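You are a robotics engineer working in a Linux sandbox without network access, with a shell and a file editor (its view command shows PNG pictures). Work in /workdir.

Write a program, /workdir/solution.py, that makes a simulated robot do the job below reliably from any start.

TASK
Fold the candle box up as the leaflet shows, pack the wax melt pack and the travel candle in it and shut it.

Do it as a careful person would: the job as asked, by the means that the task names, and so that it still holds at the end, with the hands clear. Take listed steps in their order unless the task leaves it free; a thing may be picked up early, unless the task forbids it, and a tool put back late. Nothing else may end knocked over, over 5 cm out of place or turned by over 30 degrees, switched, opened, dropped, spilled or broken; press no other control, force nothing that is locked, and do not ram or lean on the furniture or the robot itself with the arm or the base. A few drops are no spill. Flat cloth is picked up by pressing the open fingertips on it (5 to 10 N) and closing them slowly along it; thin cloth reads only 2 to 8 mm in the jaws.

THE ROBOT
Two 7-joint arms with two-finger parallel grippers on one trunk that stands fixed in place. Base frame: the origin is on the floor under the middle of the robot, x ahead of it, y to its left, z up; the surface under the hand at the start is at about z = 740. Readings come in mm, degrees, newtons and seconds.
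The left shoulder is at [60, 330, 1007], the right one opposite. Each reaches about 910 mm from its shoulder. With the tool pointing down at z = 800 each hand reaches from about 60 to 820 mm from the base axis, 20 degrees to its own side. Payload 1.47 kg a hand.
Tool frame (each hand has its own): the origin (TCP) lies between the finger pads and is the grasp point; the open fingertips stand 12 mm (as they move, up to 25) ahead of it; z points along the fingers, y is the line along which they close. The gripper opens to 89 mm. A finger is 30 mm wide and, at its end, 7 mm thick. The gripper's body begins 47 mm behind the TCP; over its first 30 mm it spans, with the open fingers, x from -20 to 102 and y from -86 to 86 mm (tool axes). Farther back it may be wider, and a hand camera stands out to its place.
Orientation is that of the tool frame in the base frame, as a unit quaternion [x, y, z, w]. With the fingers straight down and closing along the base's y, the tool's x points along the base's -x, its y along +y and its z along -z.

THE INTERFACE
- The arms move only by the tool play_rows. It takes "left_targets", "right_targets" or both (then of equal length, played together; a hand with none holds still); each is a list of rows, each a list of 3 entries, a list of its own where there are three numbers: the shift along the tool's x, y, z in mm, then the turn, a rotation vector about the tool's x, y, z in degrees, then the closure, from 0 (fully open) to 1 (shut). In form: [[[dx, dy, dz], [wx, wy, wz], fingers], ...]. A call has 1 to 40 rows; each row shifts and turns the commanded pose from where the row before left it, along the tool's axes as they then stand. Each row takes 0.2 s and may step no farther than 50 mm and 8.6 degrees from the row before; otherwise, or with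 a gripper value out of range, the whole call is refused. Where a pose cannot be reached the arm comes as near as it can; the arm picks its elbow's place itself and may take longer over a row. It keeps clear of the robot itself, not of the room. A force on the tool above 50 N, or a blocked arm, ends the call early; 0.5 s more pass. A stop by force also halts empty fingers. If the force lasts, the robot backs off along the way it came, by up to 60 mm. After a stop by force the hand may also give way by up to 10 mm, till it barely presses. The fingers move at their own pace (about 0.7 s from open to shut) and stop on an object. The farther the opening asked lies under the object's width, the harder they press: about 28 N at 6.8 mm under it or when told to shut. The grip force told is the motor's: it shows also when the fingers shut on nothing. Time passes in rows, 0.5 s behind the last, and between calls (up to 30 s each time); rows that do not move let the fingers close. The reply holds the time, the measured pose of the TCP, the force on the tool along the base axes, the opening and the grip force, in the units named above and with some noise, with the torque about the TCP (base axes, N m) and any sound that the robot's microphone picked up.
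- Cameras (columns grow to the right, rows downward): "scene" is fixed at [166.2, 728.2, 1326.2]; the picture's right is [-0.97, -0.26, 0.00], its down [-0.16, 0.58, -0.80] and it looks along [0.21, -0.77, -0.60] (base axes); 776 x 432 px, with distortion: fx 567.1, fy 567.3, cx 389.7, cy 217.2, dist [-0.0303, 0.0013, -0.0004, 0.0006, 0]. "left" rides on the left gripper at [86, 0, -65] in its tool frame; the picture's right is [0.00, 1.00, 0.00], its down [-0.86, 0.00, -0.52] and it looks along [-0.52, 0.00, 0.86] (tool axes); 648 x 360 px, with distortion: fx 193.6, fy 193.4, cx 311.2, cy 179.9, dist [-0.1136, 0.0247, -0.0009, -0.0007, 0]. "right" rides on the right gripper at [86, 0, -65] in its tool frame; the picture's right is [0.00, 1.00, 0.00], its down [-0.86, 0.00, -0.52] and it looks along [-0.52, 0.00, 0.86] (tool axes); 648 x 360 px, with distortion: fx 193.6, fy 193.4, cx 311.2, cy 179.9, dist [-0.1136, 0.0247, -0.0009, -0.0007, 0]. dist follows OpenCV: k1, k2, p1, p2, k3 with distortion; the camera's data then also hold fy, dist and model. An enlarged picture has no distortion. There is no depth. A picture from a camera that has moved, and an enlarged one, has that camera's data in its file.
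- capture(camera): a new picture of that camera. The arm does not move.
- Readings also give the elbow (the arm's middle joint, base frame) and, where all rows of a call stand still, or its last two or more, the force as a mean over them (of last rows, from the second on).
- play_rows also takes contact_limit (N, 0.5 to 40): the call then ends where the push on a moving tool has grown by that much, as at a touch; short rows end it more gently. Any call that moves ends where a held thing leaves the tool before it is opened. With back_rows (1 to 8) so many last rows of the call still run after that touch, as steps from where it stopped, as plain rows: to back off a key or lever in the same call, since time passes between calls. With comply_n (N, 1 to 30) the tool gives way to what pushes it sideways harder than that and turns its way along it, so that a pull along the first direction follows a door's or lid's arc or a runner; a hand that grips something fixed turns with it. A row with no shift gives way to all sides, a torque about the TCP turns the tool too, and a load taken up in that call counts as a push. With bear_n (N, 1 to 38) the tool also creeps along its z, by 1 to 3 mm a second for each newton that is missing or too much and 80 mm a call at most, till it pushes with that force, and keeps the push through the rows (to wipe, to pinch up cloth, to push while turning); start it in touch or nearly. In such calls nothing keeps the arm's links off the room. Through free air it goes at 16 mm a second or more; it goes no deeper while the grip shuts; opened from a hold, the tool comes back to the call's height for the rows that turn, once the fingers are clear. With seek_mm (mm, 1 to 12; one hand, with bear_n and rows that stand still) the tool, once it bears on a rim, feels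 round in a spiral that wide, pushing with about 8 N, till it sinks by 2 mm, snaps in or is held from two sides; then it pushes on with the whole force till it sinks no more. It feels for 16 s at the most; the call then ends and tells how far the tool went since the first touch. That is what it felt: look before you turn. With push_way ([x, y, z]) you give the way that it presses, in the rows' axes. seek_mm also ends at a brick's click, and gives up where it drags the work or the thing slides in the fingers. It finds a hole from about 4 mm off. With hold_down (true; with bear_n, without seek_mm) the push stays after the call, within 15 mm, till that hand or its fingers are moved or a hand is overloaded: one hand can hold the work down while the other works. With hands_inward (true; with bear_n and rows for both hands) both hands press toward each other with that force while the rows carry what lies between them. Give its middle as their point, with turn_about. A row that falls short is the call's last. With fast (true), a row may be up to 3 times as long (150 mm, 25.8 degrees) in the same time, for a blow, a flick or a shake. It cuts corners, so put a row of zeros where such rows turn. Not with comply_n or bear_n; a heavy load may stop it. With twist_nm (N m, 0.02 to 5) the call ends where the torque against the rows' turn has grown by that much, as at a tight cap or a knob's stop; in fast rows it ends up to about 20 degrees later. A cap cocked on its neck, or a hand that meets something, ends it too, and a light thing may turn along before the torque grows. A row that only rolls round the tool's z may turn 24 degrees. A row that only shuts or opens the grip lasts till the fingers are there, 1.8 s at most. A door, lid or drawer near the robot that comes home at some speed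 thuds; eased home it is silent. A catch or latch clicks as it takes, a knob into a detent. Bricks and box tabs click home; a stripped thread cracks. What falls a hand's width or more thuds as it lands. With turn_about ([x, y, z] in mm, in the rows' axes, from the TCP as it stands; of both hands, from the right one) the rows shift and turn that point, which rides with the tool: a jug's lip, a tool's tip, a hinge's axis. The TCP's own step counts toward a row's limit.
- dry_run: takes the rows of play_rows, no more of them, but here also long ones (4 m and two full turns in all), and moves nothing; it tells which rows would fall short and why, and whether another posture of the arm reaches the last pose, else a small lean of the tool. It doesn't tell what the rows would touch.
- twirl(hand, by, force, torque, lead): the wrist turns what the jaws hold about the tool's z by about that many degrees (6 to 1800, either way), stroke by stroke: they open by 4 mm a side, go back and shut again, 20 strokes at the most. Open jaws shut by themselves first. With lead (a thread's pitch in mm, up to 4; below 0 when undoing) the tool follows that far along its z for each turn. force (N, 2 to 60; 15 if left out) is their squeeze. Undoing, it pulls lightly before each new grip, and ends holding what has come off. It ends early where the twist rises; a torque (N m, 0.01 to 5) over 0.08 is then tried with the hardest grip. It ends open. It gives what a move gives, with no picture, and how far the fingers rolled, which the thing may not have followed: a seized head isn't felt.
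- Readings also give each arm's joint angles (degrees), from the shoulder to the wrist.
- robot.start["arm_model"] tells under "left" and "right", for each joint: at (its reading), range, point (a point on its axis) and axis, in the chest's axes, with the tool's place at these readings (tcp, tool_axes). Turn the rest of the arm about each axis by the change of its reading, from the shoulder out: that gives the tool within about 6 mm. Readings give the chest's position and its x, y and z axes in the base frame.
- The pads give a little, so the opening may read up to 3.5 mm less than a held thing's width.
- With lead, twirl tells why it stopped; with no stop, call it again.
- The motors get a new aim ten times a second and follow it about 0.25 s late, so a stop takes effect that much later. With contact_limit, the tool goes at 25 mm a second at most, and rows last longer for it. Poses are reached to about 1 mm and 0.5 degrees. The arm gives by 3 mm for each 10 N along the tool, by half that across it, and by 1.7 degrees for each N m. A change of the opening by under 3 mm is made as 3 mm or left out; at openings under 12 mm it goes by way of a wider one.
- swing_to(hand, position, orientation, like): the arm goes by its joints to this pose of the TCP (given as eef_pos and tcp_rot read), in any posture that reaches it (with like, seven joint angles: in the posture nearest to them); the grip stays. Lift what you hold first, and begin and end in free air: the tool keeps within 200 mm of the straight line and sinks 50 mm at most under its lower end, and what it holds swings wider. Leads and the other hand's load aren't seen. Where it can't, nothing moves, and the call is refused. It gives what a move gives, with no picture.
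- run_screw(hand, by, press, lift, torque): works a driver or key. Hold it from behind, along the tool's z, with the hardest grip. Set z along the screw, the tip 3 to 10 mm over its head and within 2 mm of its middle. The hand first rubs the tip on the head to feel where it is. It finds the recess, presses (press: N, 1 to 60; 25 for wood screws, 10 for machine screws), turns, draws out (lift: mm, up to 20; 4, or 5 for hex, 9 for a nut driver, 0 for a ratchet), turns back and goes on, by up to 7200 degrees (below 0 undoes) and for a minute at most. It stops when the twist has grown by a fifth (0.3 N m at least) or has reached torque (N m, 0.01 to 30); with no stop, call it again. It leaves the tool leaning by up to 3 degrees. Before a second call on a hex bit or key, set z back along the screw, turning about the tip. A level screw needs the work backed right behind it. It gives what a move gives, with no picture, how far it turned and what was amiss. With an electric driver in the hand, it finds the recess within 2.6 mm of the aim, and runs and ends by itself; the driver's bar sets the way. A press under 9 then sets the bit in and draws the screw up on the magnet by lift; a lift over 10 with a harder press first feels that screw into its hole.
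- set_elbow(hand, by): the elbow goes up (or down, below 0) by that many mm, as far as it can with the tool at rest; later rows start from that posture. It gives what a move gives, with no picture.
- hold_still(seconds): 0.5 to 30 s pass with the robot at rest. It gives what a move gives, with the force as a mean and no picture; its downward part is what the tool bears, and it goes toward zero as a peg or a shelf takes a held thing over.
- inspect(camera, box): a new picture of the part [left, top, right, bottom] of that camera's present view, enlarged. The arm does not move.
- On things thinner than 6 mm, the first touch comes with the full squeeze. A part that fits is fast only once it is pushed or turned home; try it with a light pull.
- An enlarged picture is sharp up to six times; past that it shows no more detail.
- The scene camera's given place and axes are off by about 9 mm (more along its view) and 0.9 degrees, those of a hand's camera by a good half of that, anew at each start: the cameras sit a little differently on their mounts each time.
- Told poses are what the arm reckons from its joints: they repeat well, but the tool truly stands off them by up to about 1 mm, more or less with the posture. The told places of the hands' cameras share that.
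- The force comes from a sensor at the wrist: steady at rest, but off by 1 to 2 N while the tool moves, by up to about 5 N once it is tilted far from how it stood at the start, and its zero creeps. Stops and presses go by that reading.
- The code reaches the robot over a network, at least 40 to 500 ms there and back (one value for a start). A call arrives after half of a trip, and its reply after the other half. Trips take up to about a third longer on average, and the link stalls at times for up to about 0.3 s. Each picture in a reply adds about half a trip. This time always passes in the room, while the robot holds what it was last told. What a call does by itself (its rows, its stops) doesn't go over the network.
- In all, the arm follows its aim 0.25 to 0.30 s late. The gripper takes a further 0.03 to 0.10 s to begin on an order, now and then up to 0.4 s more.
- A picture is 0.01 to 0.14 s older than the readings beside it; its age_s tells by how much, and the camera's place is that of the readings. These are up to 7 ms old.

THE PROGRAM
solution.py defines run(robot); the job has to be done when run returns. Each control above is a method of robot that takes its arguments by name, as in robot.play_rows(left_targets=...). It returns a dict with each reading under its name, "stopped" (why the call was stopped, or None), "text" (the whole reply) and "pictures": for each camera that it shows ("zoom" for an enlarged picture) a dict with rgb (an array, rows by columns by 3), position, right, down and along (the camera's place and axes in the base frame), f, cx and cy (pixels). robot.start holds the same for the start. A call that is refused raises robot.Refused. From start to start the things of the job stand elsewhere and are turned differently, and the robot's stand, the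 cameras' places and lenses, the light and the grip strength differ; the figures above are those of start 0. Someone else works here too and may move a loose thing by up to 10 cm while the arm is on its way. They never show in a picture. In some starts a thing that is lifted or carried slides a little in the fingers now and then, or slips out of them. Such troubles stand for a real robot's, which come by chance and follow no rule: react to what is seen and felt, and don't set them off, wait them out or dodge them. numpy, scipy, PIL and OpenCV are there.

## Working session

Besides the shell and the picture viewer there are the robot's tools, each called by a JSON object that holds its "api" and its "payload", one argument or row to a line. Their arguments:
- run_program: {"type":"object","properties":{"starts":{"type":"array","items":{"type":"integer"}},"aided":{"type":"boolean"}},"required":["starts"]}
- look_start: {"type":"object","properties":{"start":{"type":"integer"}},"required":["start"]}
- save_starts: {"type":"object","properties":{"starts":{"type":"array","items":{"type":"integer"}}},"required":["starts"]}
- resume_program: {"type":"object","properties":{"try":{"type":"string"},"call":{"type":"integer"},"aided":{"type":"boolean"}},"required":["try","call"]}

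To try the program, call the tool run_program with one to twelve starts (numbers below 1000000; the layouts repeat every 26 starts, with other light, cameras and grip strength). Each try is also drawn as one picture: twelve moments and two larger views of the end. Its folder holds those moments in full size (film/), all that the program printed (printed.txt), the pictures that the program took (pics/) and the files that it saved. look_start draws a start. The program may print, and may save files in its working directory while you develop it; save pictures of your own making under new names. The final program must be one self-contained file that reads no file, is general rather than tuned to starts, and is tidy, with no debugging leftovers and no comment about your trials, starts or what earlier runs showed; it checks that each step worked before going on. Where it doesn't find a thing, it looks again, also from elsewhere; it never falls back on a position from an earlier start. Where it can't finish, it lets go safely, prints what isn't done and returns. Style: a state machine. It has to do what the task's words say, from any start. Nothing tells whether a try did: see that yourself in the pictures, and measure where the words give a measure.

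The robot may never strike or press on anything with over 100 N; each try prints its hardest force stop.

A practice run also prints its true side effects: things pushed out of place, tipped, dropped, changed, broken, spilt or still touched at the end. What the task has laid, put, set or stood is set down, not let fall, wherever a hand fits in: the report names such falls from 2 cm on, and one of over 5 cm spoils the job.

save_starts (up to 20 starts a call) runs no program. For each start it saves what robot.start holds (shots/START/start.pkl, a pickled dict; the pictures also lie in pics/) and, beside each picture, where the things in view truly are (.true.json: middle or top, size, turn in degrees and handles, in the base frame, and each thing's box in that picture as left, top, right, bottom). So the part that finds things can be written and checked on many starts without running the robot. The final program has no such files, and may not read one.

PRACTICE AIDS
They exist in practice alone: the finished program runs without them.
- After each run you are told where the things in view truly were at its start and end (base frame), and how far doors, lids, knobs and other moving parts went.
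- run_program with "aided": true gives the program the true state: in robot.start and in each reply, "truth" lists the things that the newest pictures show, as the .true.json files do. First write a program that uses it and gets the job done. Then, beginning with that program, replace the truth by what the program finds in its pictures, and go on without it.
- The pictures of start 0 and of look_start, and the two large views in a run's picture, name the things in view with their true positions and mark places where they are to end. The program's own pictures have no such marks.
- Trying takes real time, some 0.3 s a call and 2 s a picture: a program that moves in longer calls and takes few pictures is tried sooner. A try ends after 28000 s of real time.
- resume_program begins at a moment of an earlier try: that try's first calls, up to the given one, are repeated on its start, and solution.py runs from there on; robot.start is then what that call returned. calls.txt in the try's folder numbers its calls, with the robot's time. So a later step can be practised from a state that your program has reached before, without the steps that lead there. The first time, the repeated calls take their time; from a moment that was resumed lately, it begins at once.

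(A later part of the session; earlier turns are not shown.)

```bash
cd /workdir; sed -n 400,760p src/p3_job.py
```

```text
                     - 15 * heading(max(angle, 60)))
            return finger(np.interp(angle, (45, 85), (20, x)), *point, np.interp(angle, (60, 90), (30, 15)), 13, 8.5)

        def rolling(angle, radius, *tool_point):
            point = (vec(-63, 40.3) + WALL_TOP * heading(min(angle, 140)) + radius * heading(angle)
                     + HALF * heading(angle - 90))
            return finger(x, *point, *tool_point)
        self.approach({front: finger(20, -170, 90, 30, 6.5), rear: wall(100, 30, 5)})
        self.locate()
        self.move(rear, wall(100, 30, 5), wall(45, 30, 5), wall(28, 30, 5), wall(14, 30, 4), wall(0, 30, 4))
        self.pinch(rear, wall(0, 0))
        self.box["near"] = 88.0
        self.locate()
        grip = rear.aim

        def lifted(height):
            return grip._replace(position=grip.position + height * UP)
        self.move(rear, lifted(58), step=15)
        self.check_pinch(rear)
        self.move(front, finger(20, -170, 30, 30, 6.5))
        self.move(front, raising(22, -28), raising(22, -7), step=8)
        self.play({rear: [lifted(height) for height in (40, 20, 0, -7, -7)],
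                   front: [raising(22, shift) for shift in (-6, -3, 1, 1, 1)]}, step=8)
        self.move(front, *(raising(angle, 1) for angle in np.linspace(22, 90, 18)[1:]))
        self.move(front, *(rolling(angle, 27, np.interp(angle, (110, 170), (15, 0)), 6.5)
                           for angle in range(110, 181, 10)), step=3)
        self.move(front, rolling(184, 22, 0, -6.5),
                  *(rolling(angle, radius, 0, -6.5) for angle, radius in ((195, 24), (210, 27), (225, 31), (233, 35))),
                  step=2.5)
        self.move(front, *(rolling(angle, radius, 0, -13, 8.5)
                           for angle, radius in ((245, 25), (258, 25), (270, 25), (282, 26))), step=2)
        self.move(front, *[finger(x, -50, 4.5, 0, 0)] * 3, step=3)
        self.bear(front, 13, self.along(0, -1, 0))
        self.bear(front, 32, self.along(0, -0.35, -1), 2.4, stay=True)
        self.move(rear, *[rear.shifted(width=26)] * 3, rear.shifted(75 * UP, 26))
        self.box.update({"front": 90.0, "top": 60.0, "inner": 118.0, "near": 88.0, "far": 88.0,
                         "near front ear": 90.0, "far front ear": 90.0})
        self.box["x"], self.box["y"] = self.to_base((0, self.tip(front)[1] + 44, 0))[:2]
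        self.locate()
        pressing = tool(90, 33, 0)
        self.approach({rear: self.way((70, -40, 110), pressing, 0)})
        self.move(rear, *(self.way((52, FRONT_MIDDLE, z), pressing, 0) for z in (85, 65, 52)))
        heard = ""
        for force in (20, 32):
            heard += self.bear(rear, force, -UP)["text"]
        height = self.tip(rear)[2]
        self.move(rear, rear.shifted(50 * UP), step=12)
        self.move(front, front.shifted(self.along(0, 12, 18)), step=4)
        self.rise(130, front, rear)
        self.require("click" in heard or height < 45, "the inner wall's tabs did not click home")
        self.box.update(top=84.0, inner=96.0)
        return "crease_lid"

    # -- leaflet, steps 6 and 7: the back wall, the wings and the flap

    def crease_lid(self):
        """Tips the box forward by its front wall, so that the other hand can pinch the lid's parts."""
        front, rear = self.front, self.rear
        foot, rest = (0, -65, 0), 50

        def tipped(way, tilt):
            return self.pivoted(way, foot, X, tilt)

        def wall(width, tilt=0, lift=0):
            return tipped(self.way((20, FRONT_MIDDLE, 16 + lift), tool(180), width), tilt)

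        def wing(side, width, tilt, back, fold=0, away=0, lead=0):
            hinge, along, normal = lid_frame(back)
            across = cosd(fold) * side * X + sind(fold) * normal
            shaft = cosd(10) * along + sind(10) * across
            point = hinge + side * LID_X * X + 80 * along + 22 * across + away * shaft + lead * (normal + along / 3)
            return tipped(self.way(point, frame(-shaft, across), width), tilt)

        def flap(width, tilt, back, fold=0, away=0):
            hinge, along, normal = lid_frame(back)
            shaft = cosd(fold) * along + sind(fold) * normal
            return tipped(self.way(hinge + LID * along + (8 + away) * shaft, frame(-shaft, -X), width), tilt)

        def together(*stations):
            moments = np.vstack([np.linspace(a, b, 7)[1:] for a, b in zip(stations, stations[1:])])
            self.play({front: [wall(0, tilt) for tilt in moments[:, 0]],
                       rear: [wing(-1, 0, tilt, back, fold, 0, lead) for tilt, back, fold, lead in moments]})

        def take(way_at):
            """Pinches a panel, coming from beyond its edge; way_at takes the opening and the distance."""
            self.move(rear, way_at(60, 10), step=20)
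            self.move(rear, *[way_at(0, 0)] * 3)
            self.check_pinch(rear)
        self.approach({rear: self.way((0, 260, 240), tool(90), 60)})
        self.approach({front: wall(34, 0, 110)})
        self.locate(**{key: 12 for key in ("back", "near wing", "far wing", "flap") if self.box[key] > 3})
        self.move(front, *(wall(34, 0, lift) for lift in (60, 36, 24, 12, 0)))
        self.pinch(front, front.aim, 9.4)
        self.box.update(self.work_place(440, 130, 95))
        back, fold = self.box["back"], self.box["far wing"]
        tilt = 45 - back / 2
        self.move(front, *divide(front.aim, wall(0), 6), *(wall(0, angle) for angle in np.linspace(0, tilt, 10)))
        self.check_pinch(front, 9.4)
        self.approach({rear: wing(-1, 60, tilt, back, fold, 90)})
        take(lambda width, away: wing(-1, width, tilt, back, fold, away))
        self.box["back"] = 46.0
        together((tilt, back, fold, 0), (25, max(back, 20), fold, 5), (5, 55, fold, 7), (5, 92, fold, 7))
        self.wait(5)
        together((5, 92, fold, 7), (20, rest, fold, 0))
        for side, name in ((-1, "far wing"), (1, "near wing")):
            fold = self.box[name]
            if side > 0:
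                self.move(rear, *(wing(side, 60, 20, rest, angle, 90) for angle in np.linspace(90, fold, 3)))
                take(lambda width, away: wing(1, width, 20, rest, fold, away))
            self.box[name] = 51.0
            self.move(rear, *(wing(side, 0, 20, rest, angle) for angle in np.linspace(fold, 96, 15)[1:]))
            self.check_pinch(rear)
            self.move(rear, *(wing(side, 0, 20, rest, angle) for angle in np.linspace(96, 51, 8)[1:]),
                      *[wing(side, 30, 20, rest, 51)] * 3, wing(side, 30, 20, rest, 51, 90),
                      wing(side, 60, 20, rest, 90, 90))
        fold = self.box["flap"]
        self.move(rear, flap(60, 20, rest, fold, 55))
        take(lambda width, away: flap(width, 20, rest, fold, away))
        tilts = np.linspace(20, 0, 6)[1:]
        self.play({front: [wall(0, tilt) for tilt in tilts],
                   rear: [flap(0, tilt, rest, max(fold, 20 - tilt)) for tilt in tilts]})
        self.move(front, *[wall(34)] * 3, wall(34, 0, 60), self.way((20, -220, 150), tool(180), 34))
        self.box["flap"] = 54.0
        self.move(rear, *(flap(0, 0, *pair) for pair in np.linspace((rest, max(fold, 20)), (22, 100), 14)))
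        self.wait(2)
        self.check_pinch(rear)
        self.move(rear, *(flap(0, 0, *pair) for pair in np.linspace((22, 100), (rest, 54), 9)),
                  *[flap(40, 0, rest, 54)] * 3, flap(40, 0, rest, 54, 70))
        self.rise(260, rear)
        self.locate(back=10, lid=8, flap=8)
        self.require(self.box["back"] > 30 and self.box["flap"] > 35, "the lid's folds did not take")
        return "pack_wax"

    # -- packing

    def pack_wax(self):
        self.pack(WAX)
        return "pack_candle"

    def pack_candle(self):
        self.pack(CANDLE)
        return "make_room" if self.box["x"] < 425 else "tuck_wings"

    def seek(self, item, views):
        place = find_item(item, views, self.region)
        for _ in range(2):
            if not place:
                self.step_back()
                place = find_item(item, self.look(), self.region)
        if not place:
            raise Failed(f"the {item.name} was not found")
        self.items[item.name] = item, place
        return place

    def pack(self, item):
        """Carries an item, low over the table and round the raised lid, to its slot."""
        place = self.items[item.name][1] if item.name in self.items else self.seek(item, self.look())
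        hand, other = self.hands if place["y"] > self.box["y"] else self.hands[::-1]
        firm, slack, wide, low, carry = item.width - 4, item.width + 6, 80, 8, 56
        slot = item.route[-1]

        def at(spot, height, camera, width):
            return self.way((*spot, height), tool(camera), width, (0, 0, tip_depth(item.width)))

        def grasp_of(place):
            spot = self.to_box(vec(place["x"], place["y"], TABLE))[:2]
            across = self.box["mirror"] * (place["yaw"] - self.box["yaw"]) + 90
            camera = item.camera + (across - item.camera + 90) % 180 - 90 if item is WAX else item.camera
            return spot, camera

        def check_hold(trouble):
            self.require(abs(hand.width - item.width) < 2.5, f"the {item.name} {trouble}")
        spot, camera = grasp_of(place)
        aside = (0, -220, 200) if other is self.front else (0, 270, 230)
        self.approach({other: other.aim._replace(position=self.to_base(aside))})
        self.approach({hand: at(spot, 185, camera, wide)})
        self.locate()
        for height in (90, 90, 45):
            self.move(hand, at(spot, height, camera, wide))
            before, (spot, camera) = spot, grasp_of(self.seek(item, self.look(hand)))
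        self.require(np.linalg.norm(spot - before) < 12, f"the {item.name} has moved")
        self.move(hand, at(spot, 42, camera, wide))
        self.move(hand, at(spot, low, camera, wide), contact_limit=8, step=5)
        self.require(self.tip(hand)[2] < 20, f"a finger landed on the {item.name}")
        self.move(hand, *[at(spot, low, camera, firm)] * 4)
        self.move(hand, at(spot, carry, camera, firm), step=13)
        check_hold("is not in the fingers")
        self.move(hand, at((min(spot[0], -185), spot[1]), carry, camera, firm),
                  *(at(point, carry, item.camera, firm) for point in item.route))
        check_hold("slipped out")
        self.move(hand, at(slot, low - 2, item.camera, firm), contact_limit=3, step=4)
        self.require(self.tip(hand)[2] < 22, f"the {item.name} did not reach the floor")
        self.move(hand, *[hand.shifted(width=slack)] * 3)
        self.move(hand, at(slot, 70, item.camera, slack), step=20)
        self.move(hand, at(slot, 120, item.camera, OPEN))
        self.check_packed(item, hand)
        self.rise(200, hand)

    def check_packed(self, item, hand):
        place = find_item(item, self.look(hand), self.region, TABLE + 2 * HALF)
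        self.require(place, f"the {item.name} is not to be seen in the box")
        self.items[item.name] = item, place
        reach = np.abs([self.to_box(corner) for corner in placed(item.shape, place)]).max(axis=0)
        self.require(reach[0] < FLOOR_X and reach[1] < FLOOR_Y, f"the {item.name} is not in the box")

    # -- leaflet, step 8: shutting

    def make_room(self):
        """Slides the box away from the robot, where the wrists can lean round it."""
        front = self.front

        def wall(width, height):
            return self.way((34, FRONT_MIDDLE, height), tool(180), width)
        self.approach({self.rear: self.rear.aim._replace(position=self.to_base((0, 270, 230)))})
        self.approach({front: wall(28, 125)})
        self.locate()
        self.move(front, *(wall(28, height) for height in (76, 52, 40, 28, 20)))
        self.pinch(front, front.aim, 9.4)
        self.box.update(x=450.0, yaw=90.0 + 90 * self.box["mirror"])
        self.move(front, wall(0, 20), step=10)
        self.move(front, *[wall(28, 20)] * 3, wall(28, 110))
        return "tuck_wings"

    def on_lid(self, back, lid, squeeze, lean, gap=-1.0):
        """The rear hand with one finger on the lid's back and the other beside the far wing."""
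        point = lid_point(back, lid, 15 + squeeze, 86, -HALF - gap)
        return self.pad_way(point, turn(X, -lean) @ tool(90, 15, 180), 80, X, -PAD_HALF_WIDTH)

    def tuck_wings(self):
        """Swings the lid over and holds both wings in while they enter between the sides."""
        front, rear = self.front, self.rear
        holding = turn(X, 35) @ tool(180)

        def at_wing(opening, x, inward=18, along=76):
            return self.way(lid_point(90, 90 - opening, x, along, inward), turn(X, 15) @ tool(180, 25, 0), 0,
                            (PAD_HALF_WIDTH, 0, tip_depth(0)))

        def behind(y, z):
            way = self.on_lid(self.box["back"], self.box["lid"], -19, 50, 25)
            return way._replace(position=way.position + self.along(0, y, z))
        self.approach({rear: self.way((0, 270, 230), tool(90), 80)})
        self.approach({front: self.way((45, -58, 130), holding, 0), rear: behind(110, 90)})
        self.locate(back=8, lid=8)
        self.hold(front, (45, -57), holding, 10, 46)
        back, lid = self.box["back"], self.box["lid"]
        self.move(rear, behind(70, 20), behind(0, 0))
        self.move(rear, self.on_lid(back, lid, -19, 50, 0), step=8)
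        self.move(rear, *(self.on_lid(angle, lid, -19, lean, 0) for angle, lean in np.linspace((back, 50), (92, 44), 14)),
                  *(self.on_lid(92, angle, -19, 44, 0) for angle in np.linspace(lid, 38, 7)), self.on_lid(92, 38, -19, 44))
        self.move(front, self.way((60, -80, 65), holding, 0), self.way((125, -80, 80), holding, 0))
        self.rise(90, front)
        self.move(front, at_wing(52, 105), at_wing(52, 94), at_wing(52, 83))
        self.play({rear: [self.on_lid(92, 38, squeeze, 44) for squeeze in (-12, -6, 0, 0)],
                   front: [at_wing(52, 62.5 - squeeze) for squeeze in (-12, -6, 0, 0)]}, step=3)
        openings = np.linspace(46, 26, 9)
        self.play({rear: [self.on_lid(91, 89 - opening, 0, min(44, opening + 2)) for opening in openings],
                   front: [at_wing(opening, 62.5) for opening in openings]}, step=4)
        self.play({rear: [self.on_lid(91, 63, -15, 28)], front: [at_wing(26, 80)]}, step=4)
        self.move(front, at_wing(26, 110), at_wing(26, 110, -70, 130))
        self.move(rear, self.on_lid(91, 63, -18, 28), *[self.on_lid(91, 71, -18, 22)] * 3, step=4)
        self.wait(6)
        self.move(rear, rear.shifted(self.along(-6, 4, 12)), step=3)
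        self.move(rear, rear.shifted(self.along(-10, 30, 50)))
        return "check_lid"

    def check_lid(self):
        """Looks from the front and from the side how far the box is shut, and names the step that is due."""
        self.approach({self.front: self.way((0, -130, 140), tool(-90), OPEN),
                       self.rear: self.way((-80, 110, 190), tool(135), OPEN)})
        self.locate(SPRUNG_OPEN, WINGS_IN, FLAP_OUTSIDE, FLAP_IN, back=8, lid=8)
        if self.box["near wing"] < 80:
            return "tuck_wings"
        if self.box["flap"] < 80:
            return "tuck_flap"
        return "press_lid" if self.box["back"] + self.box["lid"] < 177 else "done"

    def tuck_flap(self):
        """Pushes the box against a fingertip on the flap's face, which then takes the flap down inside."""
        front, rear = self.front, self.rear
        edge = (-PAD_HALF_WIDTH, 0, tip_depth(0))

        def at_flap(y, z):
            return self.way((0, y, z), tool(-90, 6, 90), 0, edge)

        def at_back(y, z=36):
            return self.way((0, y, z), tool(90, 30, 90), 0, edge)
        self.approach({front: at_flap(-100, 150), rear: at_back(120, 130)})
        self.locate()
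        self.play({rear: [at_back(110, 110), at_back(85)], front: [at_flap(-100, 130), at_flap(-64, 105)]})
        self.move(rear, at_back(61), step=4)
        self.move(front, at_flap(-63, 74), step=8)
        self.play({front: [at_flap(-63, z) for z in (68, 64, 60, 60)], rear: [at_back(y) for y in (57, 50, 41, 41)]},
                  step=2)
        self.bear(rear, 11, self.along(0, -1, 0), 1.6, stay=True)
        self.move(front, at_flap(-63, 42), at_flap(-63, 42), step=1.5)
        flap, back = self.tip(front, edge[0])[1], self.tip(rear, edge[0])[1]
        self.play({front: [at_flap(flap - 4, 44), at_flap(flap - 14, 48)], rear: [at_back(back + 12), at_back(back + 25)]},
                  step=4)
        self.rise(130, front, rear)
        self.box["x"], self.box["y"] = self.to_base((0, back - 65, 0))[:2]
        return "check_lid"

    def press_lid(self):
        """Presses the lid down till it lies level with the walls."""
        def at(height):
            return self.way((0, -33, height), tool(-90), 0)
        self.approach({self.front: at(100)})
        self.move(self.front, at(65))
        self.move(self.front, at(38), step=3)
        self.wait(8)
        self.move(self.front, at(50), step=3)
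        self.rise(140, self.front)
        return "check_lid"


class Rehearsal(Job):
    """Goes through a state without the robot, to learn the waypoints that follow each approach."""

    def __init__(self, job):
        vars(self).update(copy.deepcopy(vars(job), {id(job.robot): None, id(job.cameras): None}))
        self.job = job

    def plan(self, state):
        for hand in self.hands:
            hand.plans = [[]]
        getattr(self, state)()
        for hand, real in zip(self.hands, self.job.hands):
            real.plans = hand.plans[1:]

    def play(self, paths, step=None, **options):
        for hand, ways in paths.items():
            hand.plans[-1] += ways
            hand.aim = ways[-1]
            self.readings[hand.name + "_eef_pos"] = hand.aim.position
            self.readings[hand.name + "_tcp_rot"] = Rotation.from_matrix(hand.aim.axes).as_quat()
        return {"text": ""}

    def approach(self, hovers):
        for hand, hover in hovers.items():
            hand.plans.append([])
            self.move(hand, hover)

    def feel(self, hand, way_at, depth, *_):
        return depth

    def seek(self, item, views):
        return self.items[item.name][1] if item.name in self.items else self.box

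    def skip(self, *_, **__):
        return []

    wait = require = look = locate = check_packed = skip


def run(robot):
    Job(robot).run()
```

```bash
cd /workdir; cat src/dev_tail.py dev/ev.py dev/lv.py dev/ed.py dev/brief.sh src/build.sh
```

```text
# ============================================================================ DEV HARNESS
import pickle, time, os, traceback
np.set_printoptions(precision=1, suppress=True, linewidth=250)
SHORT = {'left side':'LS','right side':'RS','left front ear':'LFE','right front ear':'RFE','left back ear':'LBE','right back ear':'RBE','front wall':'FW','wall top':'WT','inner wall':'IW','back wall':'BW','lid':'LID','left lid wing':'LW','right lid wing':'RW','lid flap':'FL'}
def hinge_of(name, m):
    near, far = ('right', 'left') if m > 0 else ('left', 'right')
    n = name.replace(near, 'near').replace(far, 'far').replace(' side', '').replace('lid wing', 'wing').replace('lid flap', 'flap')
    return {'front wall': 'front', 'wall top': 'top', 'inner wall': 'inner', 'back wall': 'back'}.get(n, n)
class Dev(Job):
    TRUTH = False; STOP = None
    def __init__(s, robot):
        s.lines = []; s.n = 0; s.truth = {}; s.shown = {}; s.state = '-'; s.t0 = time.time(); s.shots = []; s.nlook = 0
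        for t in robot.start.get('truth') or []: s.truth[t['name']] = t
        Job.__init__(s, robot)
    def log(s, *a):
        s.lines.append(re.sub(r'\. ', ' ', re.sub(r'\[ +', '[', re.sub(r' +', ' ', ' '.join(str(x) for x in a)))).replace('.]', ']'))
        open('log.txt', 'w').write('\n'.join(s.lines) + '\n')
    def call(s, control, **k):
        s.n += 1
        try: r = Job.call(s, control, **k)
        except Failed as e: s.log('#%d' % s.n, control, 'REFUSED', e); s.n -= 1; raise
        s.cur = {t['name']: t for t in r.get('truth') or []}; s.truth.update(s.cur)
        if control == 'capture':
            s.shots.append({a: b for a, b in s.readings.items() if a not in ('pictures', 'arm_model')} | {'picture': r['pictures'][k['camera']], 'camera': k['camera']})
            return r
        out = []
        for name, v in s.cur.items():
            if 'now' in v and name[11:] in SHORT:
                key = SHORT[name[11:]]
                if abs(v['now'] - s.shown.get(key, 0)) >= 1.5: out.append('%s=%.0f' % (key, v['now'])); s.shown[key] = v['now']
        fs = bs = ''
        if 'mirror' in s.box:
            b = s.cur.get('candle box')
            if b:
                v = np.r_[s.to_box(vec(*b['centre'])) - (0, 0, 1.3), (b['yaw'] - s.box['yaw'] + 180) % 360 - 180, b['tilt']]
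                if np.abs(v).max() > 1.6: bs = 'box%s' % v.round().astype(int)
            for h in (s.front, s.rear):
                if np.linalg.norm(h.force) > 1.5: fs += ' %s%s@%s' % ('F' if h is s.front else 'K', s.push(h), s.tip(h).round().astype(int))
                if 1 < h.width < 12 or (h.width > 12 and h.read('gripper_force') > 3): fs += ' w%.1f' % h.width
        for h in s.hands:
            mg = np.minimum(h.joints - h.chain.low, h.chain.high - h.joints)
            if (mg.min() < 8 or abs(h.joints[5]) < 15) and (h.name + '_targets' in k): fs += ' %sq%s' % (h.name[0], h.joints.round().astype(int))
        extra = [l[:130] for l in r['text'].split('\n') if any(w in l for w in ('leant', 'sound', 'heard', 'click', 'short', 'stopped', 'itself'))]
        who = ''.join('F' if h is s.front else 'K' for h in s.hands if h.name + '_targets' in k or k.get('hand') == h.name)
        what = {'play_rows': 'bear' if 'bear_n' in k else '', 'hold_still': 'wait', 'swing_to': 'swing'}[control]
        line = [f for f in traceback.extract_stack() if f.name in STATES or f.name in ('fold_side', 'fold_ears', 'pack', 'lift_far_edge', 'let_go')]
        s.log('#%d t%.0f' % (s.n, r['t']), 'L%d' % line[-1].lineno if line else '', who + what, fs, ' '.join(out), bs, '; '.join(extra))
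        return r
    def true_box(s):
        t = s.truth; c = t.get('candle box')
        if not c: return None
        b = dict(s.box); m = b.get('mirror', 1)
        for name, v in t.items():
            if 'now' in v and name[11:] in SHORT: b[hinge_of(name[11:], m)] = v['now']
        yaw, o = c['yaw'], vec(*c['centre'][:2]); P, Q = [(0, 0)], [o]
        L = {'left side': (-69, 0), 'right side': (69, 0), 'front wall': (0, -64), 'back wall': (0, 64)}
        if abs(b['back']) < 4 and abs(b['lid']) < 4: L.update({'lid': (0, 103), 'lid flap': (0, 221)})
        for k, p in L.items():
            if 'candle box ' + k in s.fresh: P.append(p); Q.append(s.fresh['candle box ' + k]['pivot'][:2])
        b['rise'] = 0.
        if s.state == 'crease_near_side' and c['tilt'] > 0:
            b['rise'] = float(np.degrees(np.arcsin((c['centre'][2] - 741.3) / 69))); b['near'] = 0.
        P, Q = np.array(P, float), np.array(Q, float); P[:, 0] = m * 69 + (P[:, 0] - m * 69) * cosd(b['rise'])
        if len(P) >= 4:
            H = (P - P.mean(0)).T @ (Q - Q.mean(0)); yaw = np.degrees(np.arctan2(H[0, 1] - H[1, 0], H[0, 0] + H[1, 1]))
        o = Q.mean(0) - turn(UP, yaw)[:2, :2] @ P.mean(0)
        b.update(x=o[0], y=o[1], yaw=yaw); return b
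    def look(s, *hands):
        s.shots = []; before = dict(s.box); views = Job.look(s, *hands); s.fresh = {}
        for shot in s.shots: s.fresh.update({t['name']: t for t in shot.get('truth') or []})
        s.nlook += 1
        pickle.dump(dict(shots=s.shots, state=s.state, box=before, loose=getattr(s, 'loose', None), forms=[tuple(f) for f in getattr(s, 'forms', ())], true=s.true_box(), truth=s.truth, call=s.n,
                         cams={h.name: (c.error.copy(), c.white) for h, c in s.cameras.items()}), open('look_%03d.pkl' % s.nlook, 'wb'))
        return views
    def compare(s, tag, keys=()):
        t = s.true_box()
        if t is None: return s.log(tag, vec(s.box['x'], s.box['y'], s.box['yaw']), {k: round(s.box[k]) for k in keys})
        d = box_axes(s.box).T @ (s.box['x'] - t['x'], s.box['y'] - t['y'], 0)
        s.log(tag, vec(d[0], d[1], (s.box['yaw'] - t['yaw'] + 180) % 360 - 180), ' '.join('%s %.0f/%.0f' % (k, s.box[k], t[k]) for k in keys))
    def locate(s, *forms, **loose):
        s.loose = loose; s.forms = forms
        if not s.TRUTH:
            try: views = Job.locate(s, *forms, **loose)
            finally: s.loose = None
            s.compare('  loc%d %.2f' % (s.nlook, np.divide(*s.last.agreement.sum(0))), [*loose, *(('near wing', 'flap') if forms else ())]); return views
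        prior = dict(s.box); s.step_back, keep = (lambda: (_ for _ in ()).throw(Failed('unsure'))), s.step_back
        got = []; s.look = lambda *h: got.append(Dev.look(s, *h)) or got[-1]
        try: Job.locate(s, *forms, **loose); s.compare('  shadow%d' % s.nlook, loose)
        except Failed: s.log('  shadow%d unsure' % s.nlook)
        del s.look, s.step_back; s.loose = None
        t = s.true_box(); s.box = prior; s.box.update({k: t[k] for k in ('x', 'y', 'yaw', *loose, *(('near wing', 'far wing', 'flap') if forms else ()))})
        return got[-1]
    def calibrate(s, views):
        ok = Job.calibrate(s, views); s.compare('calib %s' % ok); s.log(*(c.error for c in s.cameras.values())); return ok
    def seek(s, item, views):
        t = s.truth.get(item.name)
        try: p = Job.seek(s, item, views)
        except Failed:
            if not s.TRUTH: raise
            p = None
        if t:
            t = s.truth[item.name]; s.log('  seek', item.name, p and vec(p['x'] - t['centre'][0], p['y'] - t['centre'][1], (p['yaw'] - t['yaw'] + 90) % 180 - 90))
            if s.TRUTH: p = dict(x=t['centre'][0], y=t['centre'][1], z=TABLE, yaw=t['yaw'])
        return p
    def save(s):
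        pickle.dump(dict(box=s.box, items={k: v[1] for k, v in s.items.items()}, edge=s.edge, middle=s.middle, region=s.region, room=s.right.chain.elbow_room, model={k: s.robot.start.get(k) for k in ('arm_model',)},
                         cams={h.name: (c.error, c.white) for h, c in s.cameras.items()}, aims={h.name: tuple(h.aim) for h in s.hands}, state=s.state, n=s.n, truth=s.truth, shown=s.shown), open('state_%03d.pkl' % s.n, 'wb'))
    def restore(s, d):
        s.box, s.edge, s.middle, s.region, s.right.chain.elbow_room, s.n = d['box'], d['edge'], d['middle'], d['region'], d['room'], d['n']
        s.items = {i.name: (i, d['items'][i.name]) for i in (WAX, CANDLE) if i.name in d['items']}
        s.front, s.rear = s.hands[::s.box['mirror']]; s.truth = d['truth'] | s.truth; s.shown = d['shown']; s.saved = d['cams']
        for h in s.hands: h.aim = Way(*d['aims'][h.name])
    def view(s, hand, picture):
        if hand not in s.cameras and hasattr(s, 'saved'):
            c = s.cameras[hand] = Camera(picture); c.error, c.white = s.saved[hand.name]
        return Job.view(s, hand, picture)
STATES = [k for k, f in vars(Job).items() if callable(f) and f.__code__.co_argcount == 1 and k not in ('run', 'far_side_hands')]
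def wrap(name):
    def f(s):
        if s.STOP == name: s.log('STOP'); s.state = name; s.save(); return 'done'
        s.state = name; s.log('==', name, '#%d t%.0f real%.0f' % (s.n, s.readings['t'], time.time() - s.t0)); s.save()
        try: return getattr(Job, name)(s)
        except Failed as e: s.log('FAILED', e); raise
    return f
for _k in STATES: setattr(Dev, _k, wrap(_k))
def run(robot):
    Dev.TRUTH, Dev.STOP, Dev.TRIES = CONFIG.get('truth', False), CONFIG.get('stop'), CONFIG.get('tries', 3)
    state = 'survey'
    if 'resume' in CONFIG:
        d = pickle.load(open(CONFIG['resume'], 'rb')); robot.start.update(d['model']); state = CONFIG.get('state', d['state'])
    s = Dev(robot); s.log('wall clock', time.strftime('%H:%M:%S', time.gmtime()))
    if 'resume' in CONFIG: s.restore(d)
    try: s.run(state)
    except Exception: s.log(traceback.format_exc()); raise
    finally: s.log('end real%.0f' % (time.time() - s.t0), time.strftime('%H:%M:%S', time.gmtime()), 'edge', s.edge, s.middle, s.shown)
"evaluate locate on saved looks: ev.py run..."
import sys; sys.path.insert(0,'/workdir/dev')
from lv import *
from multiprocessing import Pool
class B(Bench):
    def __init__(s,d): s.box=dict(d['box']); s.d=d
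    def look(s): return s.d['views']
    def step_back(s): raise Failed('')
def one(a):
    run,n=a; d=load(run,n)
    if d['loose'] is None or d['true'] is None: return
    b=B(d); t=d['true']; t0=time.time()
    try: b.locate(*[Form(*f) for f in d.get('forms',())],**d['loose']); ok='ok '
    except Failed: ok='BAD'
    f=b.last; e=box_axes(t).T@(f.box['x']-t['x'],f.box['y']-t['y'],0); e[2]=(f.box['yaw']-t['yaw']+180)%360-180
    return run,n,d['state'],ok,e,f.agreement,[f.doubt[k] for k in('x','y','yaw')],{k:(round(f.box[k]),round(t[k])) for k in d['loose']},time.time()-t0
if __name__=='__main__':
    q='-q' in sys.argv
    jobs=[(os.path.basename(os.path.dirname(f)),int(f[-7:-4])) for r in sys.argv[1:] if r!='-q' for f in sorted(glob.glob(f'/workdir/runs/{r}*/look_*.pkl'))]
    R=[r for r in Pool(2).map(one,jobs) if r]; E={}
    for run,n,st,ok,e,a,db,lo,t in R:
        E.setdefault(st,[]).append(np.r_[e,a[:,0].sum()/max(1,a[:,1].sum())])
        if not q or ok=='BAD' or np.abs(e).max()>2 or any(abs(u-v)>4 for u,v in lo.values()): print(run[:3],run[9:],n,st,ok,e,'%.2f'%(a[:,0].sum()/max(1,a[:,1].sum())),a.ravel(),np.array(db).round(2).tolist(),lo or '','%.1fs'%t)
    for st,v in E.items(): v=np.array(v); print('%-18s'%st,len(v),'mean',v[:,:3].mean(0),'sd',v[:,:3].std(0),'agree %.2f min %.2f'%(v[:,3].mean(),v[:,3].min()))
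"load look pickles: from lv import *; L=load(run,n)"
import pickle,glob,os,sys,time
exec(open('/workdir/src/p1_base.py').read()+open('/workdir/src/p2_vision.py').read()+open('/workdir/src/p3_job.py').read())
np.set_printoptions(precision=1,suppress=True,linewidth=200)
_m={}
def model(run):
    if run not in _m: _m[run]=pickle.load(open(sorted(glob.glob(f'/workdir/runs/{run}/state_*.pkl'))[0],'rb'))['model']
    return _m[run]
def load(run,n):
    d=pickle.load(open(f'/workdir/runs/{run}/look_{n:03d}.pkl','rb')); d['views']=[]
    for s in d['shots']:
        r=dict(s); r.update(model(run)); hands=[Hand(h,r) for h in('left','right')]
        c=Camera(s['picture']); c.error,c.white=d['cams'][s['camera']]; c.error=c.error.copy()
        d['views'].append(View(c,s['picture'],hands[0].solids()+hands[1].solids()))
    return d
def show(view,solids=None,extra=None,crop=True,scale=1.6):
    im=np.clip(view.rgb*190,0,255).astype(np.uint8)[...,::-1].copy(); im[~view.seen]=(im[~view.seen]*.5).astype(np.uint8)+np.uint8([40,0,0])
    im=cv2.resize(im,None,fx=scale,fy=scale,interpolation=cv2.INTER_CUBIC)
    if solids is not None:
        rows=view.outline(solids)
        if len(rows):
            px=view.trace(np.vstack(solids),rows); off,tell=view.edges(px,rows[:,3:],3)
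            for p,o,t in zip(px,off,tell): cv2.circle(im,tuple(((p+.5)*scale-.5).round().astype(int)),1,(0,200,0) if t and abs(o)<1.5 else (0,0,255) if t else (255,128,0),-1)
    for s in extra or []: cv2.polylines(im,[cv2.convexHull(((view.project(s)+.5)*scale).astype(np.int32))],True,(255,0,255),1)
    if crop and solids is not None:
        c=np.clip(view.project(np.vstack(solids)),0,CANVAS); c=(c.min(0)+c.max(0))/2*scale; w,h=640,440
        x=int(np.clip(c[0]-w/2,0,im.shape[1]-w)); y=int(np.clip(c[1]-h/2,0,im.shape[0]-h)); im=im[y:y+h,x:x+w]
    return im
def sheet(ims,cols=2,name='/tmp/sheet.png'):
    ims=list(ims)+[np.zeros_like(ims[0])]*(-len(ims)%cols)
    cv2.imwrite(name,np.vstack([np.hstack(ims[i:i+cols]) for i in range(0,len(ims),cols)]))
def sub(s,a,b,n=1):
    assert s.count(a)>=1,a
    assert n!=1 or s.count(a)==1,('many',a)
    return s.replace(a,b)
def cut(s,a,b,new):
    i=s.index(a); j=s.index(b,i); return s[:i]+new+s[j:]
# brief.sh RUN : states, failures, ends
for d in /workdir/runs/$1_*; do echo "$(basename $d): $(grep -E '^==|FAILED|^end|Error|wall clock' $d/log.txt | sed -E 's/^== //; s/ t[0-9]+ real[0-9]+//; s/^end (real[0-9]+).*/\1/; s/fold_//; s/crease_/c_/; s/_side//' | tr '\n' ' ' | cut -c1-${2:-900})"; done
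#!/bin/sh
# build.sh final | build.sh "truth=True, stop='x'"
cd /workdir/src
cat p1_base.py p2_vision.py p3_job.py > ../solution.py
if [ "$1" != final ]; then cat dev_tail.py >> ../solution.py; echo "CONFIG = dict($1)" >> ../solution.py; fi
python -m py_compile ../solution.py
```

```bash
cd /workdir; sh dev/brief.sh 054; for s in 0 16; do echo "--- $s"; cat runs/054_start$s/log.txt | cut -c1-200; done
```

```text
054_start0: wall clock 07:30:15 survey #0 c_near #6 near #24 c_far #43 FAILED the box was not to be made out c_far #63 FAILED the box was not to be made out real286 
054_start16: wall clock 07:30:15 survey #0 c_near #6 near #22 c_far #38 FAILED the box was not to be made out c_far #61 FAILED the box was not to be made out real306 
054_start19: wall clock 07:30:30 survey #0 c_near #6 near #24 c_far #40 FAILED a pose was out of reach c_far #59 far #77 front_ears #92 back_ears #110 front_wall #128 c_lid #159 FAILED the box was not to be made out c_lid #174 FAILED the box was not to be made out real799 
054_start2: wall clock 07:30:14 survey #0 c_near #6 near #26 FAILED the box was not to be made out near #39 FAILED the box was not to be made out real259 
054_start20: wall clock 07:30:14 survey #0 c_near #6 near #27 c_far #43 FAILED swing_to was refused: it found no way there; nothing moved c_far #49 FAILED swing_to was refused: it found no way there; nothing moved real187 
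054_start5: wall clock 07:30:32 survey #0 c_near #6 near #23 c_far #42 FAILED the box was not to be made out c_far #65 far #83 front_ears #98 back_ears #116 front_wall #134 FAILED stopped in row 1 (left hand): the force on the tool passed its limit at 50 N (the readings are from after the stop); the commanded pose is now the measured one front_wall #160 FAILED the box was not to be made out real1236 
--- 0
wall clock 07:30:15
== survey #0 t0 real0
#1 t5 L884 FK 
#4 t9 L884 FK 
calib True [-0.7 1.1 -0 ] 
[1.7 1.2 -1.3 -0.5 -0.1 -0.1] [-1.6 0.7 -5.2 0.9 -0.1 -0.1]
== crease_near_side #6 t9 real16
#7 t13 L928 FK 
 loc3 0.88 [-0.7 -0.1 -0 ] near -0/0
#10 t15 L930 K 
#11 t18 L930 Kbear K[-5 -9 -26.6]@[88 4 2] 
 loc4 0.85 [-0.6 0.6 -0.1] 
#14 t20 L951 F K[-4.7 -8.1 -26 ]@[88 6 2] 
#15 t21 L952 F K[-4.6 -8 -25.9]@[88 5 2] 
#16 t23 L952 F F[-0.6 0.6 -2.8]@[-81 6 3] K[-2.7 -5.3 -22 ]@[88 5 2] 
#17 t24 L953 F F[4.7 -0 -0.5]@[-72 6 3] K[-3.7 -6.6 -25 ]@[88 5 2] 
#18 t25 L953 F F[7.7 0.1 0 ]@[-72 6 3] w71.1 K[-3.8 -6.5 -24.9]@[88 5 2] 
#19 t28 L954 F F[7.2 1.5 -2.5]@[-38 5 105] K[-4.1 -6.3 -24.8]@[88 5 2] RS=34 LS=6 BW=10 FW=4 RW=3 box[12 -1 39 0 34] 
#20 t30 L955 wait F[7.2 1.6 -2.6]@[-38 5 105] w71.1 K[-4.3 -6.1 -24.8]@[88 5 2] box[12 -1 39 0 34] 
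#21 t32 L956 F K[-3.7 -6.4 -23.9]@[88 5 2] RS=8 BW=1 FW=2 LS=1 box[1 -1 10 0 8] 
 loc5 0.73 [-0.9 0.2 -0.2] rise 9/8
#24 t35 L937 K RS=11 box[2 -1 1 1 0] 
== fold_near_side #24 t35 real75
#25 t42 L1022 Kswing box[2 -1 1 1 0] 
#26 t43 L1022 FK box[2 -1 1 1 0] 
 loc6 0.82 [-1.5 -0.7 -0.2] near 9/11
#29 t46 L1024 F 
#30 t48 L1024 Fbear F[-9.4 6.3 -31.3]@[-32 -9 3] 
#33 t50 L1024 K F[-9.3 6.5 -31.5]@[-32 -9 3] rq[6 1 76 130 -41 49 -168] 
 loc8 0.60 [-0.1 -0.7 -0 ] 
#36 t53 L1025 K F[-7.3 4.5 -29.3]@[-33 -9 3] 
#37 t59 L1026 K F[-4.6 4.5 -28.4]@[-34 -9 3] K[-2.5 -0.2 -3.6]@[42 -1 31] RS=124 box[-2 2 0 0 0] 
#38 t69 L1027 wait F[-4.4 3.4 -29.9]@[-35 -8 3] K[-1.8 -0.4 -3.1]@[42 -1 30] box[-2 2 0 0 0] 
#39 t71 L1028 K F[-4.7 3.6 -30.2]@[-35 -8 3] RS=74 box[-2 2 0 0 0] 
#40 t72 L1029 K F[-4.8 3.8 -29.7]@[-35 -8 3] box[-2 2 0 0 0] 
#41 t74 L1030 FK 
 loc9 0.61 [0.2 -0.3 -0.3] near 79/74
== crease_far_side #43 t74 real172
#44 t81 L974 Kswing 
#45 t82 L974 FK 
 loc10 0.79 [-1.5 0.7 -0.2] 
#48 t85 L976 K 
#49 t86 L977 K w2.8 RS=82 
#50 t90 L979 FK K[-0.5 0.9 -2.3]@[72 10 19] w2.8 
#53 t92 L982 F K[0.2 0.1 -1.8]@[72 10 18] w2.8 
#56 t93 L982 F K[-0.3 -0.4 -2.1]@[72 10 18] w2.8 
#59 t95 L982 F w2.8 
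FAILED the box was not to be made out
#60 t96 L835 F K[-0.2 -0 -2.3]@[72 10 18] w2.8 
#61 t97 L833 K RS=74 BW=-0 
#62 t99 L834 K 
#63 t100 L835 K 
== crease_far_side #63 t100 real238
#64 t102 L974 FK 
 loc14 0.77 [-1.7 0.3 -0.2] 
#67 t104 L976 K box[2 0 1 0 0] 
#68 t105 L977 K w2.8 RS=82 
#69 t109 L979 FK w2.8 
#72 t111 L982 F w2.8 
#75 t112 L982 F w2.8 
#78 t114 L982 F w2.8 
FAILED the box was not to be made out
#79 t115 L835 F w2.8 
#80 t116 L833 K RS=74 
#81 t118 L834 K 
#82 t119 L835 K 
end real286 07:35:01 edge 196.0 56.0 {'RS': 73.9, 'LS': 1.3, 'BW': -0.1, 'FW': 1.9, 'RW': 2.7}
--- 16
wall clock 07:30:15
== survey #0 t0 real0
#1 t5 L884 FK 
#4 t9 L884 FK 
calib True [0.7 2.1 -0 ] 
[-1.3 -1.1 3.9 -0.3 0.6 0.2] [-3.8 4.4 3.3 0.4 0 -0.1]
== crease_near_side #6 t9 real18
#7 t13 L928 FK box[-1 -2 0 0 0] 
 loc3 0.86 [0.2 2.1 -0.1] near 1/0
#10 t16 L930 K box[0 -2 0 1 0] 
#11 t18 L930 Kbear K[-4.8 -7.6 -24.2]@[87 2 2] box[-2 -4 1 1 0] 
 loc4 0.81 [0.4 2.7 -0.2] 
#14 t21 L951 F K[-4.5 -7.3 -24.1]@[88 3 2] box[0 -3 0 1 0] 
#15 t22 L952 F F[-0.4 0.5 -1.5]@[-81 5 3] K[-4.3 -7.1 -24 ]@[88 3 2] box[0 -3 0 1 0] 
#16 t24 L953 F F[6.4 -0.6 0.5]@[-73 5 4] w71.2 K[-4.5 -7 -24.1]@[88 3 2] box[0 -3 1 1 0] 
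#17 t27 L954 F F[6 -0.4 -0.4]@[-39 4 106] K[-5.2 -8.7 -25.9]@[88 3 2] RS=34 LS=5 BW=10 FW=3 RW=3 box[12 -3 40 1 35] 
#18 t29 L955 wait F[5.9 -0.1 -0.8]@[-39 4 106] K[-4.9 -8 -24.6]@[88 3 2] box[12 -3 40 1 35] 
#19 t31 L956 F K[-4.2 -7.5 -23.8]@[88 3 2] RS=8 BW=1 FW=2 LS=1 box[1 -4 10 1 8] 
 loc5 0.61 [0.4 2.9 -0.4] rise 9/8
#22 t33 L937 K RS=12 box[1 -3 1 2 0] 
== fold_near_side #22 t33 real76
#23 t40 L1022 Kswing box[1 -3 1 2 0] 
#24 t42 L1022 FK box[1 -3 1 2 0] 
 loc6 0.84 [-0.2 0.7 -0.1] near 11/12
#27 t44 L1024 F 
#28 t47 L1024 Fbear F[-12 3.6 -29.9]@[-34 -10 3] 
 loc7 0.66 [-1.4 -0.2 -0.1] 
#31 t49 L1025 K F[-11.5 3.3 -29.5]@[-32 -9 3] box[2 1 0 0 0] 
#32 t56 L1026 K F[-6.2 2.9 -29.5]@[-34 -9 3] K[-3.3 -0.4 -3 ]@[42 -1 31] RS=124 
#33 t65 L1027 wait F[-5.7 2.8 -29.5]@[-35 -9 3] K[-2.5 -0.5 -2.8]@[42 -1 31] box[-2 1 0 0 0] 
#34 t68 L1028 K F[-5.3 2.7 -29.2]@[-35 -9 3] RS=73 box[-2 1 0 0 0] 
#35 t70 L1029 K F[-5.1 2.5 -29.3]@[-35 -8 3] box[-2 1 0 0 0] 
#36 t71 L1030 FK 
 loc8 0.77 [-0.1 0.2 -0.5] near 73/73
== crease_far_side #38 t71 real164
#39 t78 L974 Kswing 
#40 t81 L974 FK 
 loc9 0.90 [1 1.9 -0.4] 
#43 t83 L976 K box[-1 -2 1 0 0] 
#44 t84 L977 K w2.8 RS=75 
#45 t88 L979 FK w2.8 box[-1 -2 1 0 0] 
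 loc10 0.81 [0.7 1.8 -0.5] 
#48 t91 L983 F w2.8 box[-1 -2 1 0 0] 
#49 t94 L983 Fbear F[-8 5.2 -21.8]@[-87 -26 4] K[2.1 -0.3 -0.1]@[73 11 18] w2.8 box[-1 -2 1 0 0] 
FAILED the box was not to be made out
#56 t97 L833 F F[-7.7 4.6 -21.4]@[-87 -25 4] K[2.3 -0.3 -0.2]@[73 11 18] w2.8 box[-1 -2 1 0 0] 
#57 t98 L834 F w2.8 box[-1 -2 1 0 0] 
#58 t100 L835 F w2.8 box[-1 -2 1 0 0] 
#59 t102 L833 K RS=73 box[-1 -2 1 0 0] 
#60 t103 L834 K box[-1 -2 1 0 0] 
#61 t105 L835 K box[-1 -2 1 0 0] 
== crease_far_side #61 t105 real242
#62 t106 L974 FK box[-1 -2 1 0 0] 
 loc14 0.88 [1.6 2.2 -0.3] 
#65 t108 L976 K box[-2 -2 1 0 0] 
#66 t110 L977 K w2.8 RS=75 box[0 -2 1 0 0] 
#67 t114 L979 FK w2.8 box[1 -2 1 0 0] 
 loc15 0.82 [1.1 1.2 -0.6] 
#70 t116 L983 F w2.8 
#71 t119 L983 Fbear F[-9 5.6 -21.7]@[-87 -24 3] K[2.1 0.1 -0.3]@[72 11 18] w2.8 
FAILED the box was not to be made out
#78 t122 L833 F F[-8.6 5.3 -21.7]@[-87 -24 3] K[2.1 0 -0.4]@[72 11 18] w2.8 
#79 t124 L834 F w2.8 
#80 t125 L835 F w2.8 
#81 t127 L833 K RS=73 
#82 t128 L834 K 
#83 t130 L835 K 
end real306 07:35:20 edge 348.0 10.0 {'RS': 73.3, 'LS': 1.2, 'BW': 1.4, 'FW': 1.8, 'RW': 2.7}
```

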